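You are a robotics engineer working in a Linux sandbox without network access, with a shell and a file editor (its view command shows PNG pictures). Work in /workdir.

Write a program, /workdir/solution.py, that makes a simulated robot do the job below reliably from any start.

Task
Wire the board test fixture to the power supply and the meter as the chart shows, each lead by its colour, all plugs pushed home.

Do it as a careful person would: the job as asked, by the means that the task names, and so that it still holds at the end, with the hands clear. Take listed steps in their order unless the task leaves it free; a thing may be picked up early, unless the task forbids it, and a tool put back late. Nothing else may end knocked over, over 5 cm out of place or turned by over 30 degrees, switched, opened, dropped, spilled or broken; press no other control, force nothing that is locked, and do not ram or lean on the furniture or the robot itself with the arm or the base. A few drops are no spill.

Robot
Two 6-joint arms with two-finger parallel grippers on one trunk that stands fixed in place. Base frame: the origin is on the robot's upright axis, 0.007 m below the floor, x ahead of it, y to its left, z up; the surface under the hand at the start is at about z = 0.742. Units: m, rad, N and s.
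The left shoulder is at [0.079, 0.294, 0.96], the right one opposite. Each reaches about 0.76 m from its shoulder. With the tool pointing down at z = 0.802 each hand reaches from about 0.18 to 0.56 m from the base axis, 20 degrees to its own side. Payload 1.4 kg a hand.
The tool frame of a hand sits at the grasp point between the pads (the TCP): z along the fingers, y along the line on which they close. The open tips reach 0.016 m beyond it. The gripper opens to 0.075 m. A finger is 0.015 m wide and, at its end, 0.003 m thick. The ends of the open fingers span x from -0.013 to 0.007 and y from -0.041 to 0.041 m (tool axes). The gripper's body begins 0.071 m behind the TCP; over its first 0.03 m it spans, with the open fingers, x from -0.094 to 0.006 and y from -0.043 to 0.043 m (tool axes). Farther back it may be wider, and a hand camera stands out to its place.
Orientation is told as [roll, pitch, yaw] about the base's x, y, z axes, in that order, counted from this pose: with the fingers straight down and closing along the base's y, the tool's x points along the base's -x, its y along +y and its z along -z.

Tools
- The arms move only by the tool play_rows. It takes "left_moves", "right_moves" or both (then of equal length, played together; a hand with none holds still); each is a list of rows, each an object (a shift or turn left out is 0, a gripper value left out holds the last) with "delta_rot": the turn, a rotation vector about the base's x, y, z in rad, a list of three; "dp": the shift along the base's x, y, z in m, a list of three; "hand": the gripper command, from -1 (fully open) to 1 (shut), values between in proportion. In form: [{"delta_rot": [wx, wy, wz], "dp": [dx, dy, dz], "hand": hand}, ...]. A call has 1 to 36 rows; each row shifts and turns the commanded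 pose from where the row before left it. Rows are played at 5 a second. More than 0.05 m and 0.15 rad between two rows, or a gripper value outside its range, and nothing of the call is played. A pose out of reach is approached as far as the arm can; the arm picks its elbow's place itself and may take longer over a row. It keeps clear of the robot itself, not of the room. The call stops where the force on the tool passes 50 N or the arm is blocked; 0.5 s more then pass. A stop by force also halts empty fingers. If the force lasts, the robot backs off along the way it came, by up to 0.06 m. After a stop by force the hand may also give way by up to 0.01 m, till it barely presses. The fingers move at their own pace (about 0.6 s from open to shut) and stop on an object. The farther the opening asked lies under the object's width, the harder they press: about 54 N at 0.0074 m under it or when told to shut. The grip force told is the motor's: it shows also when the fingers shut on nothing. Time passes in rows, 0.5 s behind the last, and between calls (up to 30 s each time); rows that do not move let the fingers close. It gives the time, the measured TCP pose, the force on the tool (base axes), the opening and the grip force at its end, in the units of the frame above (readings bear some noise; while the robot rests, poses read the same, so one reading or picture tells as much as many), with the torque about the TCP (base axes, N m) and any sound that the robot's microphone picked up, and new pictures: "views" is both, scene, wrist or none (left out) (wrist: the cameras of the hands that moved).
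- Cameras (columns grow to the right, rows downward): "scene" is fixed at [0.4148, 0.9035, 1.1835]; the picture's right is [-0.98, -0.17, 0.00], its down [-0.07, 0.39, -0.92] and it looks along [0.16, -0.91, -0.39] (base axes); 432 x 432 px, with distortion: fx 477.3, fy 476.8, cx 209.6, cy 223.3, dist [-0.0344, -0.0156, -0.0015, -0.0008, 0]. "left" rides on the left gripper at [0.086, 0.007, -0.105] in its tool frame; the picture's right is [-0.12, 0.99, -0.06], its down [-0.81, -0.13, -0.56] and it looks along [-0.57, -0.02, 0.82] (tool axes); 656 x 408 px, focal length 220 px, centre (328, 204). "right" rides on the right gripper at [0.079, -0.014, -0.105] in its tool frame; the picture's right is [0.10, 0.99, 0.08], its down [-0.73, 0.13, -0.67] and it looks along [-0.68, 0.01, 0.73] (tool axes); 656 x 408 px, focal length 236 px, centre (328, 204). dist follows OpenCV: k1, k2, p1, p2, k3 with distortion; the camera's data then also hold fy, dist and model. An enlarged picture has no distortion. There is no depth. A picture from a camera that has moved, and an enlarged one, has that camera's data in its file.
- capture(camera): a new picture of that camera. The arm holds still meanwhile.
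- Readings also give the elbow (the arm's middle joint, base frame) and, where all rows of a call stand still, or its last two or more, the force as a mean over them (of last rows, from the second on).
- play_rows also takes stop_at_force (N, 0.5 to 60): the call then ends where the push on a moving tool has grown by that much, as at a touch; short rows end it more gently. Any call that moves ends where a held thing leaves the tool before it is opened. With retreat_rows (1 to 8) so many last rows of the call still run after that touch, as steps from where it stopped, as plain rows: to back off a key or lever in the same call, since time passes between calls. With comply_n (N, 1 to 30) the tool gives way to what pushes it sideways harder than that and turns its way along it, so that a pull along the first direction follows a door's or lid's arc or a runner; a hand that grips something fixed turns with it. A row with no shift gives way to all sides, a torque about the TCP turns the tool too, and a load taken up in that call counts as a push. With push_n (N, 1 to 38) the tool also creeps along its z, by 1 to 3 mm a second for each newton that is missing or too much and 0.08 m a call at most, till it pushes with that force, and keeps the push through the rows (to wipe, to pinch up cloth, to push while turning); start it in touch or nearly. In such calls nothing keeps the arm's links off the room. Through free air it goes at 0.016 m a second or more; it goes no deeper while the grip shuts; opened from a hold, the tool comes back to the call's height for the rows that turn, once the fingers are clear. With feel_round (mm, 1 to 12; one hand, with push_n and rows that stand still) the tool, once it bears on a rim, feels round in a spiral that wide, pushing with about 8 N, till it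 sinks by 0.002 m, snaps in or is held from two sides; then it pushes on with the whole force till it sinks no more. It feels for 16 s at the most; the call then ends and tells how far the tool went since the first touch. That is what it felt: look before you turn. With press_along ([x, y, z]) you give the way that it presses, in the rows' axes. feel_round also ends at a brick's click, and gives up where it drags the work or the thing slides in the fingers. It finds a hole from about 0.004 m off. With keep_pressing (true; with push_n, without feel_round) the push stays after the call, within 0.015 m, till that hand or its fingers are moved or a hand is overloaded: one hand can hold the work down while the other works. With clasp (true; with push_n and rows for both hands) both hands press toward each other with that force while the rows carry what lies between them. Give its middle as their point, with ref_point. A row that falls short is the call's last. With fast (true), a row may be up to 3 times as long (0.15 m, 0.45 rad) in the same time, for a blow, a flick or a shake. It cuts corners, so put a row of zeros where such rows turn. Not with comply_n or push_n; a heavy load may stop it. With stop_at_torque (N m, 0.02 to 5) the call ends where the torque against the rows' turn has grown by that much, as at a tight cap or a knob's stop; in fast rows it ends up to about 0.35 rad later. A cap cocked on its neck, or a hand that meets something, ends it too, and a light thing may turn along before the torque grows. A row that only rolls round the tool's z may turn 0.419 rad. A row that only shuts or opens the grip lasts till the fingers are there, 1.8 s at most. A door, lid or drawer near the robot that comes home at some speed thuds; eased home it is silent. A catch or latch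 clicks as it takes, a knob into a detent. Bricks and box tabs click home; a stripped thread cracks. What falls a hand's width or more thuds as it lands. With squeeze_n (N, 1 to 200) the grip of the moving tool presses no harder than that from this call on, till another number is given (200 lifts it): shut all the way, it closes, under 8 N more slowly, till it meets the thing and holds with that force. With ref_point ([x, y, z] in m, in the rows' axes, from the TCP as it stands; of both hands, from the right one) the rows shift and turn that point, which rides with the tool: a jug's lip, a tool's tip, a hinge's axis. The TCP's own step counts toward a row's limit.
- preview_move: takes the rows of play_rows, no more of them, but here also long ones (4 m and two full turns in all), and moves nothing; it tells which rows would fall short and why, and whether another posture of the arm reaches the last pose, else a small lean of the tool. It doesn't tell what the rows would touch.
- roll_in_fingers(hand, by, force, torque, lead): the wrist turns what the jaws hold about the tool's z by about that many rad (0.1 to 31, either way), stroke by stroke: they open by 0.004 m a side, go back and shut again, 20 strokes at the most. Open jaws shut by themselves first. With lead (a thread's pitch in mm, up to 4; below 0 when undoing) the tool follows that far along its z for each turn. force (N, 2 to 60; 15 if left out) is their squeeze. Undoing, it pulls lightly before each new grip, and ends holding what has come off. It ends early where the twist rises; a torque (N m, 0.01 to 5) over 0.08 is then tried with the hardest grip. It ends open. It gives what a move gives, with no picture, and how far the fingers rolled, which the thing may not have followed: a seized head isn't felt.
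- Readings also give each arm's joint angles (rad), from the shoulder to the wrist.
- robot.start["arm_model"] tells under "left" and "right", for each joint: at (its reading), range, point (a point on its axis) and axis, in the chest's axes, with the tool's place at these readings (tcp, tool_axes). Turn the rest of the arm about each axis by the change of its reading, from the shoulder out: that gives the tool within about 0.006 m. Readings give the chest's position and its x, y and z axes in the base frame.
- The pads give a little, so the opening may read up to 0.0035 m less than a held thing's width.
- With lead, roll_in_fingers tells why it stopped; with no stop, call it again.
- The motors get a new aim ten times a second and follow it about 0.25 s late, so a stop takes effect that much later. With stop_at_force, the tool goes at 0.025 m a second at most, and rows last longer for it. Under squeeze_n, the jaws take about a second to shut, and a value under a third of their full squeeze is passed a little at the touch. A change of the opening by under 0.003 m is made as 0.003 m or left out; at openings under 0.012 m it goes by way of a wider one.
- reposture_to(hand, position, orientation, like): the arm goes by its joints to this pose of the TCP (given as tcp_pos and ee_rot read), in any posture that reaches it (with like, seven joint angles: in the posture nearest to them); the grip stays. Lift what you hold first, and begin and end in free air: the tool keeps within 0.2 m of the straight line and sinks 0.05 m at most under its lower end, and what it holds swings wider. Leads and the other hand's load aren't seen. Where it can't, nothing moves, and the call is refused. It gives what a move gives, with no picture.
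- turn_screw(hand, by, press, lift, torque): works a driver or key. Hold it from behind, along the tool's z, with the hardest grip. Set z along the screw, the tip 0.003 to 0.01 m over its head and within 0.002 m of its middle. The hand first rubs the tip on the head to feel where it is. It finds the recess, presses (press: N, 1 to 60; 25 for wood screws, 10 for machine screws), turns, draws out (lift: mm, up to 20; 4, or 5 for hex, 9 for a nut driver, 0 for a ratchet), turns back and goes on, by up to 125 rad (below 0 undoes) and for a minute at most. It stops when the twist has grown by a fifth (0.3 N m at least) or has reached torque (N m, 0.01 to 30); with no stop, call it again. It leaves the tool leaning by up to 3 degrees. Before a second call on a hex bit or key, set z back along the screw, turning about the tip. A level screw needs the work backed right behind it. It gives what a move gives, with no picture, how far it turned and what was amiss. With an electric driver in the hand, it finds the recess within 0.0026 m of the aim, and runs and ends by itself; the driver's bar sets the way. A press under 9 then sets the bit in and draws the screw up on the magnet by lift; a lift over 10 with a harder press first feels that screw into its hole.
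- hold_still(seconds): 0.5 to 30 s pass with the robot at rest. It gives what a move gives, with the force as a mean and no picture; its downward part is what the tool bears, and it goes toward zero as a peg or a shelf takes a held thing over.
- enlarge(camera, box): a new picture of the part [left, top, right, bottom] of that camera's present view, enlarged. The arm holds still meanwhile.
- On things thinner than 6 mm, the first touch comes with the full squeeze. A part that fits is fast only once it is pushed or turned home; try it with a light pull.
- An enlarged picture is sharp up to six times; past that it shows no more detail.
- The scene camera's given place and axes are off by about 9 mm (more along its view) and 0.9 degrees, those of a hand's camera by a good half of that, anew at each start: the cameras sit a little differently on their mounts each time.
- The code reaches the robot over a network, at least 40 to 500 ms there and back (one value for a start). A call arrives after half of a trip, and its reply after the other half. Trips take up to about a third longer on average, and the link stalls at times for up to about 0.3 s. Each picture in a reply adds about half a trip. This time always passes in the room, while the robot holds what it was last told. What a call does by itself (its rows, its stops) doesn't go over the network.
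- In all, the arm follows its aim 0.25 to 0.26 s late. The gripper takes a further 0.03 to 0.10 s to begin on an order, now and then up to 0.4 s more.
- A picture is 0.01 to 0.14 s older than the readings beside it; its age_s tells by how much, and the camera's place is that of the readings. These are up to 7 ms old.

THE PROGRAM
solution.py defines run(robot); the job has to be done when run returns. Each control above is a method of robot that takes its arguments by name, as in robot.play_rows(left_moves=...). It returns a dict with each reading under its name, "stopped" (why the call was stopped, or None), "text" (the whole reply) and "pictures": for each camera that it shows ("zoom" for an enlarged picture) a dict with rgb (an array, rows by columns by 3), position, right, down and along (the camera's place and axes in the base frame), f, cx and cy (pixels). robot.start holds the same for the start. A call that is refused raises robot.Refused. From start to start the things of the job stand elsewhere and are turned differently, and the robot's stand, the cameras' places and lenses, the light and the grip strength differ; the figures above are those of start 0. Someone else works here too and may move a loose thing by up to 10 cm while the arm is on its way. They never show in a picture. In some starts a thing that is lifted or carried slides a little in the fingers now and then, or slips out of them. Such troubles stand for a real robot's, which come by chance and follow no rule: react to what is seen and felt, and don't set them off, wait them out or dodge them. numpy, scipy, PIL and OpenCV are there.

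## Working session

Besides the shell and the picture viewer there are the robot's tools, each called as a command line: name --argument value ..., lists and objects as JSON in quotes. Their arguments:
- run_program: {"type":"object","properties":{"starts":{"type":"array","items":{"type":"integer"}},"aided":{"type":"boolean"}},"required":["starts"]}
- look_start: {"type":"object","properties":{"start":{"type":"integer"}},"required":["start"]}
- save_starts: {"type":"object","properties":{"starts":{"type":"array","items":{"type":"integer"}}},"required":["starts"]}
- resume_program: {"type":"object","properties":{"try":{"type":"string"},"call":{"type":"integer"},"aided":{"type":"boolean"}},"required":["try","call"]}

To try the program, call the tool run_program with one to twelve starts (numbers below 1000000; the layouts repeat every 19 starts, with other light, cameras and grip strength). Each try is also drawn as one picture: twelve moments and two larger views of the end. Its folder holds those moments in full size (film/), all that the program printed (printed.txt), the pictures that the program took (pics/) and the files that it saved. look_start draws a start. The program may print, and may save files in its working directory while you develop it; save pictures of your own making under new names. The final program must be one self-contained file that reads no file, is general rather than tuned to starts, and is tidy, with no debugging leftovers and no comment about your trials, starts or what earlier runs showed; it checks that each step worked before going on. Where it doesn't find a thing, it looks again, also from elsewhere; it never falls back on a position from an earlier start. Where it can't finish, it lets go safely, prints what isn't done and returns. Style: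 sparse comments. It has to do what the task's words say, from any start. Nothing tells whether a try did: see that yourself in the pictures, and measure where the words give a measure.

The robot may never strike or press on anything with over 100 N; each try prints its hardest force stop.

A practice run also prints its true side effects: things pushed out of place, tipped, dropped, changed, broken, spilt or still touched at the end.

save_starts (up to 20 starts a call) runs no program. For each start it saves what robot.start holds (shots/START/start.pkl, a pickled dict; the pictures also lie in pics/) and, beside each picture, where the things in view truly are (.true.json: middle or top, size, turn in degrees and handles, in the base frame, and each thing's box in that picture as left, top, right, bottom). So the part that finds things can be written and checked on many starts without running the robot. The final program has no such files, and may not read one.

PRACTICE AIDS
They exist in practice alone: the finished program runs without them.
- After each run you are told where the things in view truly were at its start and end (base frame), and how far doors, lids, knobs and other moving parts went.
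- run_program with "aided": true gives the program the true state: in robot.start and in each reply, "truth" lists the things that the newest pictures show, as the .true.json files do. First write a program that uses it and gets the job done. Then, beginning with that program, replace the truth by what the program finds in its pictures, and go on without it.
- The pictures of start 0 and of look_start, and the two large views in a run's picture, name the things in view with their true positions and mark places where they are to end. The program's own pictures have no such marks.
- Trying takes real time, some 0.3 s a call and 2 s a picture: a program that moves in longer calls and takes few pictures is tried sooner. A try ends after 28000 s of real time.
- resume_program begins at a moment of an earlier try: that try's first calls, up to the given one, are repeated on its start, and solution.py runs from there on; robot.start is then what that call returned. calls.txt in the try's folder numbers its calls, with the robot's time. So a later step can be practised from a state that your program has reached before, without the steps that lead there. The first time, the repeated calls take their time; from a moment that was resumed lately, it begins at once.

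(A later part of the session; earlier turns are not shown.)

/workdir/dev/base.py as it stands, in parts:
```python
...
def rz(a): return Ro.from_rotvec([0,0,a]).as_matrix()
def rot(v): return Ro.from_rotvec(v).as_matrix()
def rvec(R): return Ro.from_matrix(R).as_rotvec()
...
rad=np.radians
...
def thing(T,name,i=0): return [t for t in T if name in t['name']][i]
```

View /workdir/v/a.png

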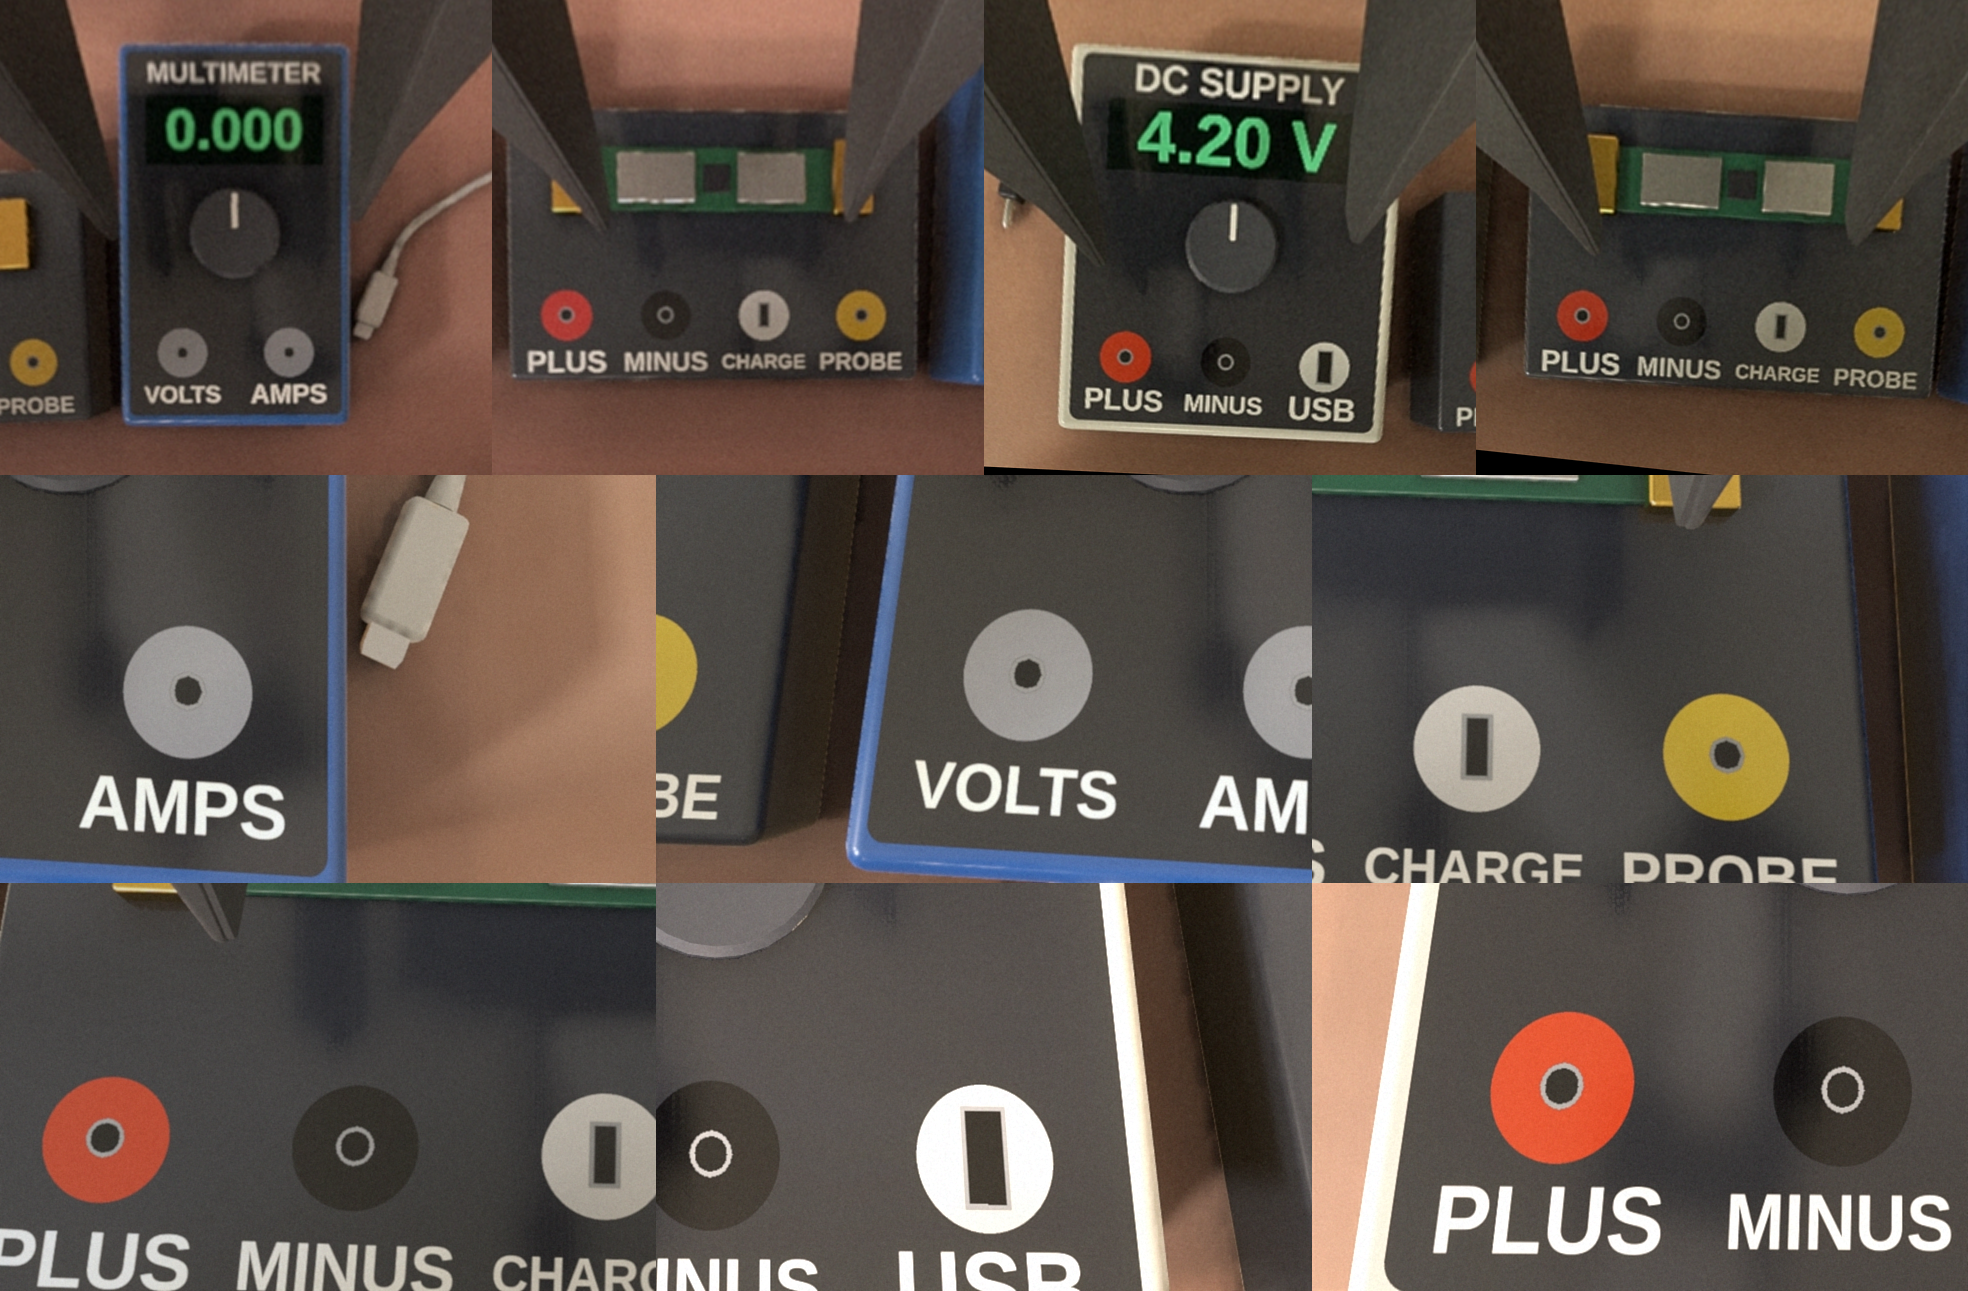

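```bash
cd /workdir/dev; cat > mkpanel.py <<'E'
from base import *
from scipy.optimize import least_squares
RES=0.0002
HALF={'meter':(0.0485,0.080),'fixture':(0.085,0.056),'supply':(0.068,0.0775)}
def Kof(p): return np.array([[p['f'],0,p['cx']-.5],[0,p['f'],p['cy']-.5],[0,0,1]])
def grid(half,res): return np.array([[res,0,-half[0]+res/2],[0,-res,half[1]-res/2],[0,0,1]]),(int(round(2*half[0]/res)),int(round(2*half[1]/res)))
def rect(p,T,half,res=RES,im=None):
    G,sz=grid(half,res); H=Kof(p)@np.c_[T[0][:,:2],T[1]]@G
    im=p['rgb'] if im is None else im
    return cv2.warpPerspective(im,H,sz,flags=cv2.WARP_INVERSE_MAP|cv2.INTER_CUBIC),cv2.warpPerspective(np.ones(im.shape[:2],np.uint8),H,sz,flags=cv2.WARP_INVERSE_MAP|cv2.INTER_NEAREST)
def proj(p,T,X):
    x=(np.c_[X,np.zeros(len(X))]@T[0].T+T[1])@Kof(p).T; return x[:,:2]/x[:,2:]
def val(im): return im.max(2).astype(np.float32)
def peak(m):
    _,s,_,(x,y)=cv2.minMaxLoc(m)
    if not(0<x<m.shape[1]-1 and 0<y<m.shape[0]-1): return 0,0,0
    f=lambda a,b,c:0.5*(a-c)/(a-2*b+c-1e-9)
    return s,x+f(*m[y,x-1:x+2]),y+f(*m[y-1:y+2,x])
if __name__=='__main__':
  out={}
  L=[]
  for r in('005_start5','005_start13'): L+=pickle.load(open(f'../runs/{r}/log.pkl','rb'))
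  for name,half in HALF.items():
    P=[p for p in L if p['tag']==name or (p['tag']=='rand' and any(name in t['name'] and 'box' in t for t in p['truth']))]
    Ts=[]
    for p in P:
        t=thing(p['truth'],name); c=np.array(t['centre']); c[2]=t['foot_top_z'][1]-0.006; s=thing(L[0 if any(p is x for x in L[:len(L)//2]) else -1]['truth'],'fixture')['size'][0]/0.17
        C=np.array([p['right'],p['down'],p['along']]); Ts.append((Ro.from_matrix(C).as_matrix()@rz(rad(t['yaw'])),C@(c-p['position'])/s))
    G,sz=grid(half,RES)
    ref=val(rect(P[0],Ts[0],half)[0])
    for it in range(4):
        m=np.zeros(ref.shape,np.uint8); yy=(G[1,1]*np.arange(sz[1])+G[1,2])
        m[(yy<-0.014) if name=='fixture' else ((yy<-0.03)|(yy>0.03))]=1; m[:26]=0;m[-26:]=0;m[:,:50]=0;m[:,-50:]=0
        pts=cv2.goodFeaturesToTrack(cv2.GaussianBlur(ref,(0,0),2),70,0.03,28,mask=m,blockSize=21)[:,0].astype(int)
        X=(np.c_[pts,np.ones(len(pts))]@G.T)[:,:2]; obs=[]
        for i,p in enumerate(P):
            good=None
            for srch in((70,25,8,4) if it<2 else (8,4,4)):
                pad=100; im,mk=rect(p,Ts[i],(half[0]+pad*RES,half[1]+pad*RES)); im=val(im); js=[];U=[]
                for j,(x,y) in enumerate(pts):
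                    r=24
                    if mk[y+pad-r-4:y+pad+r+4,x+pad-r-4:x+pad+r+4].min()==0: continue
                    s,dx,dy=peak(cv2.matchTemplate(im[y+pad-r-srch:y+pad+r+srch+1,x+pad-r-srch:x+pad+r+srch+1],ref[y-r:y+r+1,x-r:x+r+1],cv2.TM_CCOEFF_NORMED))
                    if s>0.8: js.append(j);U.append(X[j]+np.array([dx-srch,srch-dy])*RES)
                if len(js)<10: good=None;break
                js=np.array(js);U=np.array(U)
                _,inl=cv2.findHomography(X[js]*1000,U*1000,cv2.RANSAC,0.5); inl=inl[:,0]>0
                if inl.sum()<10: good=None;break
                js=js[inl];u=proj(p,Ts[i],U[inl])
                _,rv,tv=cv2.solvePnP(np.c_[X[js],np.zeros(len(js))],u,Kof(p),None,rvec(Ts[i][0]).copy(),Ts[i][1].copy(),True)
                Ts[i]=(rot(rv.ravel()),tv.ravel()); good=(i,js,u)
            if good: obs.append(good)
        def res(z):
            Y=X+z[:2*len(X)].reshape(-1,2)*1e-3; o=[z[:2*len(X)]*0.003]
            for k,(i,js,u) in enumerate(obs):
                d=z[2*len(X)+6*k:][:6]; o.append((proj(P[i],(rot(d[:3]*1e-2)@Ts[i][0],Ts[i][1]+d[3:]*1e-3),Y[js])-u).ravel()*(260/P[i]['f'])**.5)
            return np.concatenate(o)
        r=least_squares(res,np.zeros(2*len(X)+6*len(obs)),loss='soft_l1',f_scale=0.15,max_nfev=25)
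        print(name,it,len(P),len(obs),len(X),'rms',np.median(np.abs(r.fun[2*len(X):])),'shift',np.abs(r.x[:2*len(X)]).mean())
        for k,(i,js,u) in enumerate(obs):
            d=r.x[2*len(X)+6*k:][:6]; Ts[i]=(rot(d[:3]*1e-2)@Ts[i][0],Ts[i][1]+d[3:]*1e-3)
        st=[];sw=[]
        for i,js,u in obs:
            if P[i]['tag']=='rand': continue
            im,mk=rect(P[i],Ts[i],half); im=im.astype(np.float32); im[cv2.erode(mk,np.ones((5,5)))==0]=np.nan
            (st if P[i]['f']>400 else sw).append(im)
        a=np.nanmedian(st,0); w=np.nanmedian(sw,0); a=np.nan_to_num(np.where(np.isnan(a),w,a)); ref=val(a)
    out[name]=(a,[(P[i],Ts[i]) for i,_,_ in obs if P[i]['tag']!='rand'])
  pickle.dump(out,open('panels.pkl','wb'))
  cv2.imwrite('../v/a.png',np.hstack([cv2.copyMakeBorder(out[n][0][:,:,::-1],0,800-out[n][0].shape[0],0,4,0) for n in out]))
E
time python3 mkpanel.py 2>&1 | grep -v -i warn
```

```text
  a=np.nanmedian(st,0); w=np.nanmedian(sw,0); a=np.nan_to_num(np.where(np.isnan(a),w,a)); ref=val(a)
meter 0 12 10 44 rms 0.025660645977485977 shift 0.14160186914977937
meter 1 12 9 37 rms 0.02213384111028094 shift 0.019749676515837044
meter 2 12 9 37 rms 0.023428119108645024 shift 0.03549380820301018
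meter 3 12 9 37 rms 0.022030166825523643 shift 0.014600332221497049
fixture 0 24 7 21 rms 0.01906521477019178 shift 0.14267765833443605
fixture 1 24 10 22 rms 0.017953865951781636 shift 0.017881871697621097
fixture 2 24 10 22 rms 0.01692137548729416 shift 0.011004993230912447
fixture 3 24 10 22 rms 0.01729471498032942 shift 0.008075981312392984
supply 0 12 11 59 rms 0.02787824574211967 shift 0.3073573410849787
supply 1 12 11 59 rms 0.02627306196090448 shift 0.015664321873713805
supply 2 12 11 60 rms 0.026032777825256932 shift 0.012954910543971639
supply 3 12 11 60 rms 0.02582904871383771 shift 0.01357835552509676
real	0m41.047s
user	0m48.896s
sys	0m2.241s
```

View /workdir/v/a.png

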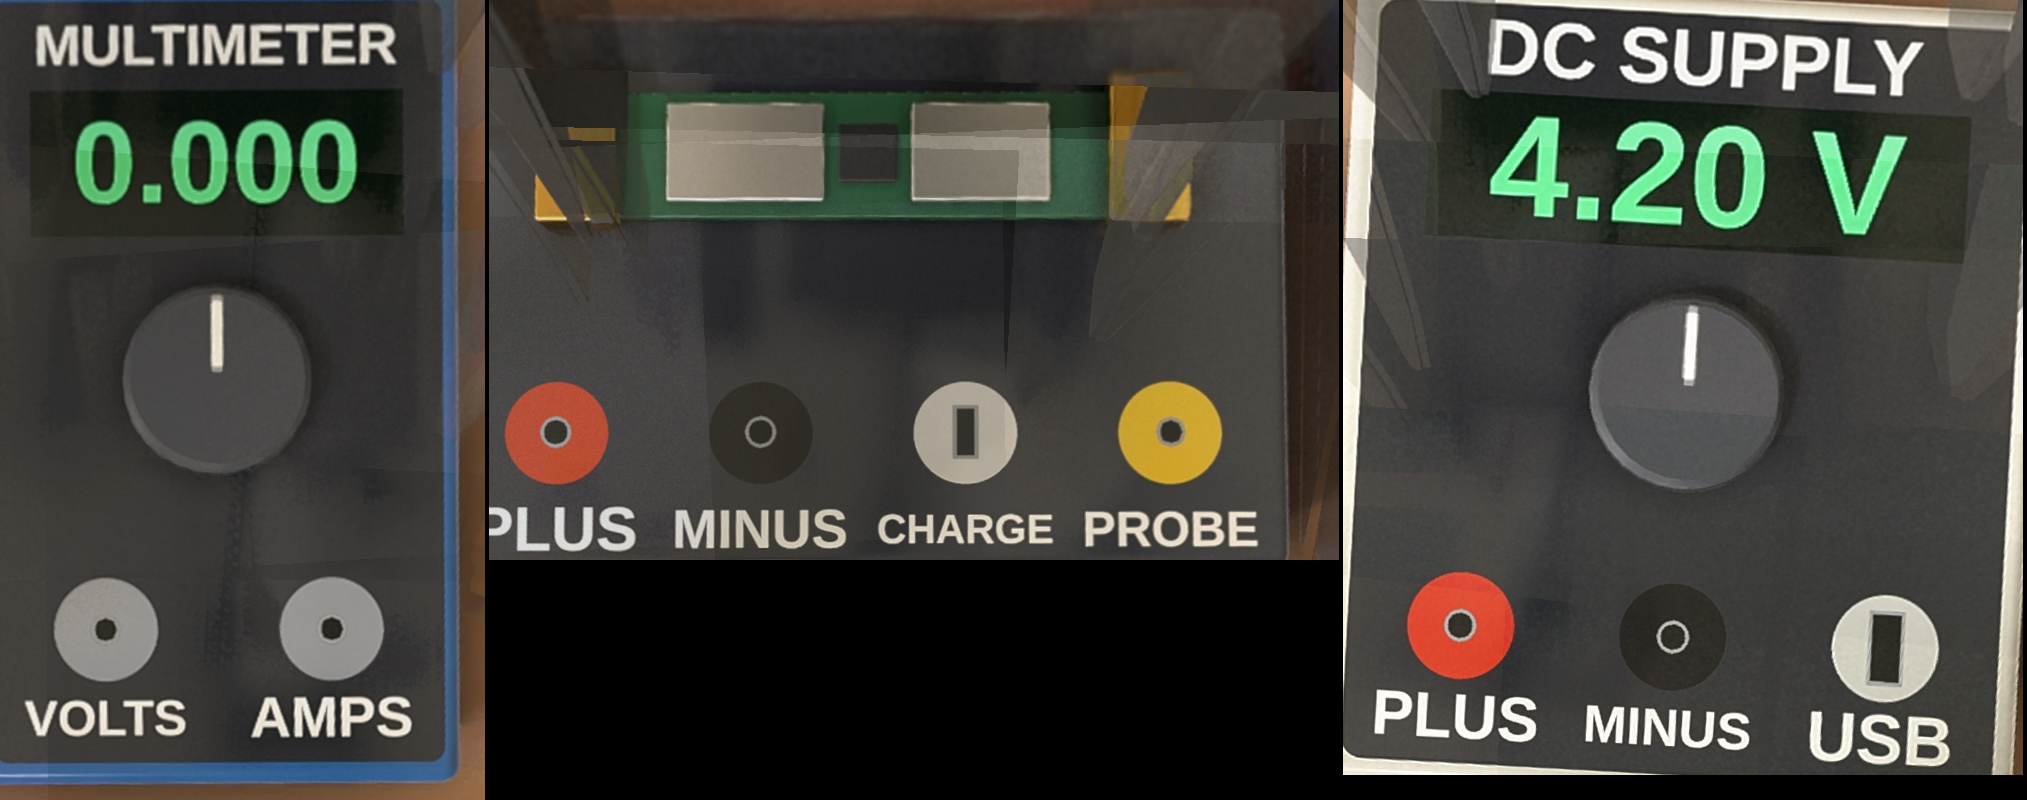

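```bash
cd /workdir/dev; cat > mkpanel2.py <<'E'
from mkpanel import *
from scipy.ndimage import map_coordinates
D=pickle.load(open('panels.pkl','rb'))
guess={'meter':[(106,629),(332,628)],'fixture':[(68,432),(476,432),(681,432)],'supply':[(118,625),(542,648)]}
def circle(v,c,r=52):
    for _ in range(3):
        a=np.linspace(0,2*np.pi,120,endpoint=False); n=np.c_[np.cos(a),np.sin(a)]; s=np.arange(-8,8.1,.25)
        P=np.array(c)+n[:,None]*(r+s)[None,:,None]; I=map_coordinates(v,[P[...,1],P[...,0]],order=1)
        I=(I-I[:,-8:].mean(1)[:,None])/(I[:,:8].mean(1)-I[:,-8:].mean(1))[:,None]; d=I.mean(1)*16.25-8.125
        x=np.linalg.lstsq(np.c_[n,np.ones(120)],d,rcond=None)[0]; c=np.array(c)+x[:2]; r+=x[2]
    return c,r
out={}; rr=None
for name in('fixture','supply','meter'):
    a,obs=D[name]; G,_=grid(HALF[name],RES)
    cs=[circle(val(a),c) for c in guess[name]]; X=np.array([(G@[*c,1])[:2] for c,r in cs]); r=np.mean([r for c,r in cs])*RES
    d=X[-1]-X[0]; k=np.linalg.norm(d)/{'fixture':.12,'supply':.08,'meter':.044}[name]
    print(name,k,[r*RES/k for c,r in cs],np.linalg.norm(X[1]-X[0])/k)
    R=rz(np.arctan2(d[1],d[0])); o=np.r_[(X[0]+X[-1])/2,0]+R[:,1]*k*{'fixture':.028,'supply':.048,'meter':.048}[name]
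    obs=[(p,(T[0]@R,(T[0]@o+T[1])/k)) for p,T in obs]
    half=(HALF[name][0]+.005,0.085); st=[];sw=[]
    for p,T in obs:
        im,mk=rect(p,T,half); im=im.astype(np.float32); im[cv2.erode(mk,np.ones((5,5)))==0]=np.nan
        (st if p['f']>400 else sw).append(im)
    a=np.nanmedian(st,0); w=np.nanmedian(sw,0); a=np.nan_to_num(np.where(np.isnan(a),w,a))
    out[name]=(a,obs,half)
pickle.dump(out,open('panels2.pkl','wb'))
ims=[]
for n in out:
    a=out[n][0][:,:,::-1].copy(); h,w=a.shape[:2]
    for x in range(-8,9):
        for y in range(-8,9): cv2.circle(a,(w//2+50*x,h//2+50*y),1 if x or y else 4,(0,255,255),-1)
    ims.append(a)
cv2.imwrite('../v/a.png',cv2.resize(np.hstack(ims),None,fx=.8,fy=.8,interpolation=cv2.INTER_AREA))
E
python3 mkpanel2.py 2>&1 | grep -v -i -e warn -e nanm
```

```text
fixture 1.0223806909217357 [np.float64(0.010053580069111074), np.float64(0.010090047997300506), np.float64(0.010089703360435617)] 0.07997485709661036
supply 1.0627610416280895 [np.float64(0.010067244418001829), np.float64(0.010124014613233014)] 0.08
meter 1.0252412216894338 [np.float64(0.010076502046556244), np.float64(0.010121485417520603)] 0.044
```

View /workdir/v/a.png

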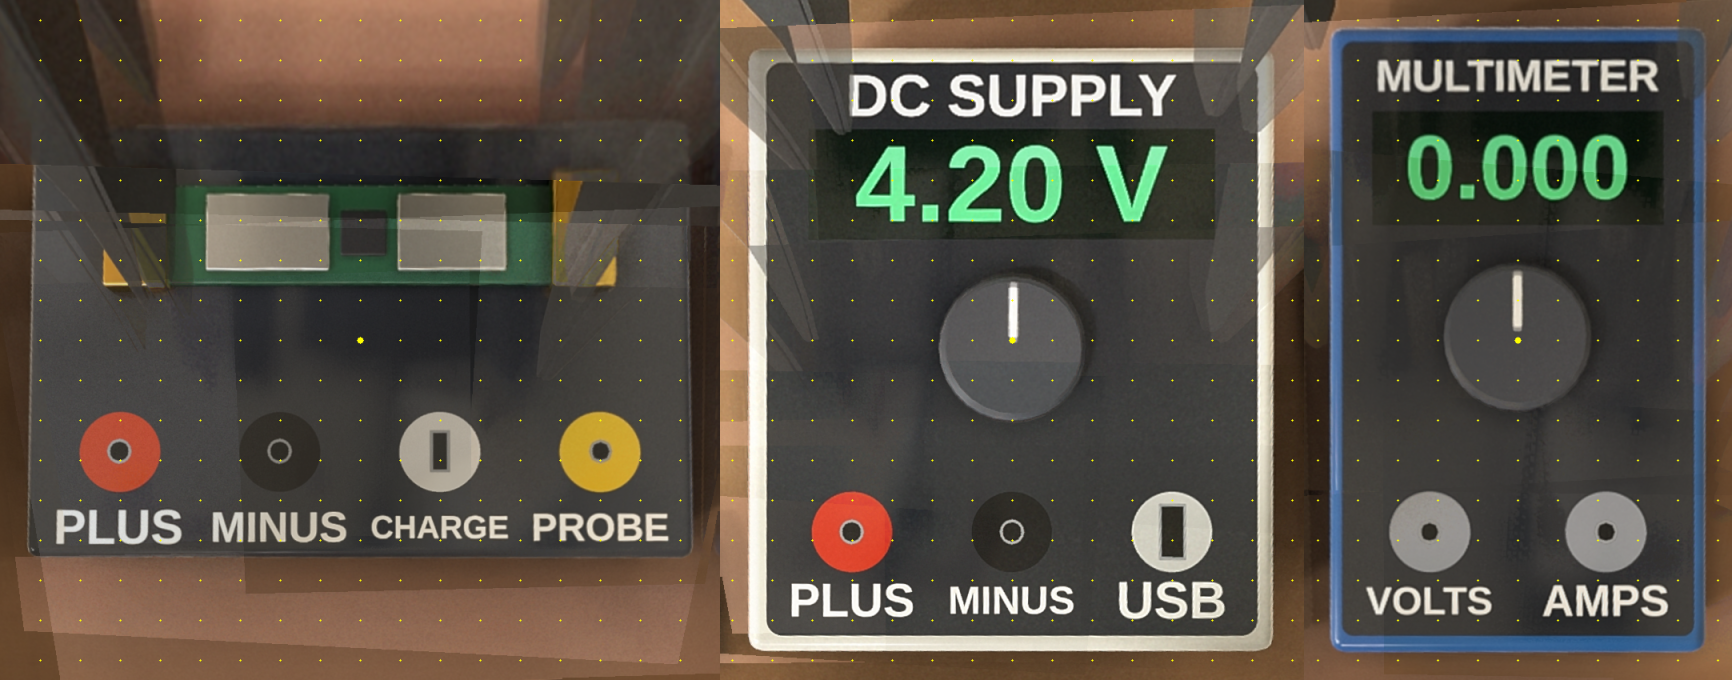

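```bash
cd /workdir/dev; cat > mkpanel3.py <<'E'
from mkpanel import *
import zlib,base64,textwrap
D=pickle.load(open('panels2.pkl','rb'))
# word boxes in mm (x0,x1,y0,y1)
W={'fixture':{'PLUS':(-78,-43,-52,-41),'MINUS':(-39,-2,-52,-41),'CHARGE':(1,39,-52,-41),'PROBE':(41,79,-52,-41)},
 'supply':{'PLUS':(-57,-23,-71,-59),'MINUS':(-18,18,-71,-59),'USB':(25,55,-71,-59),'DC SUPPLY':(-42,42,55,68),'4.20 V':(-41,41,28,50)},
 'meter':{'VOLTS':(-40,-5,-70,-60),'AMPS':(5,39,-70,-60),'MULTIMETER':(-37,37,60,72),'0.000':(-30,30,33,53)}}
txt='PRINT = {\n'; ims=[]
for n,ws in W.items():
    a,obs,half=D[n]; dy=2 if n=='supply' else 0
    full=np.zeros((800,850),np.uint8)
    R=[rect(p,T,half)+(p,) for p,T in obs]
    txt+=f'    "{n}": {{\n'
    for w,(x0,x1,y0,y1) in ws.items():
        c0=int(round((half[0]*1000+x0)*5)); r0=int(round((half[1]*1000-y1)*5)); sl=np.s_[r0:r0+(y1-y0)*5,c0:c0+(x1-x0)*5]
        off=(half[0]*1000+x0)*5-c0
        ref=val(a)[sl]; st=[]
        for im,mk,p in R:
            if mk[sl].min()==0: continue
            v=val(im)[sl]; cc=np.corrcoef(v.ravel(),ref.ravel())[0,1]
            lo,hi=np.percentile(v,[25,90]); 
            if cc>0.93: st.append((p['f'],(v-lo)/(hi-lo)))
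        hi=[v for f,v in st if f>400] or [v for f,v in st]
        v=np.mean(hi,0).astype(np.float32); v=cv2.warpAffine(v,np.float32([[1,0,-off],[0,1,0]]),v.shape[::-1])
        m=(cv2.GaussianBlur(v,(0,0),.6)>0.5).astype(np.uint8); m[:2]=0;m[-2:]=0;m[:,:2]=0;m[:,-2:]=0
        print(n,w,len(st),len(hi))
        full[400-(y1+dy)*5:400-(y0+dy)*5,425+x0*5:425+x1*5]=m
        d=m.copy(); d[1:]^=m[:-1]
        s=base64.b64encode(zlib.compress(np.packbits(d).tobytes(),9)).decode()
        txt+=f'        "{w}": (({x0}, {x1}, {y0+dy}, {y1+dy}),\n'+'\n'.join(f'            "{l}"' for l in textwrap.wrap(s,104))+'),\n'
    txt+='    },\n'; ims.append(full*255)
open('prints.py','w').write(txt+'}\n'); print(len(txt))
cv2.imwrite('../v/a.png',cv2.resize(np.hstack(ims),None,fx=.5,fy=.5,interpolation=cv2.INTER_AREA))
E
python3 mkpanel3.py
```

```text
fixture PLUS 7 4
fixture MINUS 7 4
fixture CHARGE 6 4
fixture PROBE 7 4
supply PLUS 7 4
supply MINUS 7 4
supply USB 6 3
supply DC SUPPLY 6 2
supply 4.20 V 6 2
meter VOLTS 3 2
meter AMPS 4 3
meter MULTIMETER 3 2
meter 0.000 6 2
9112
```

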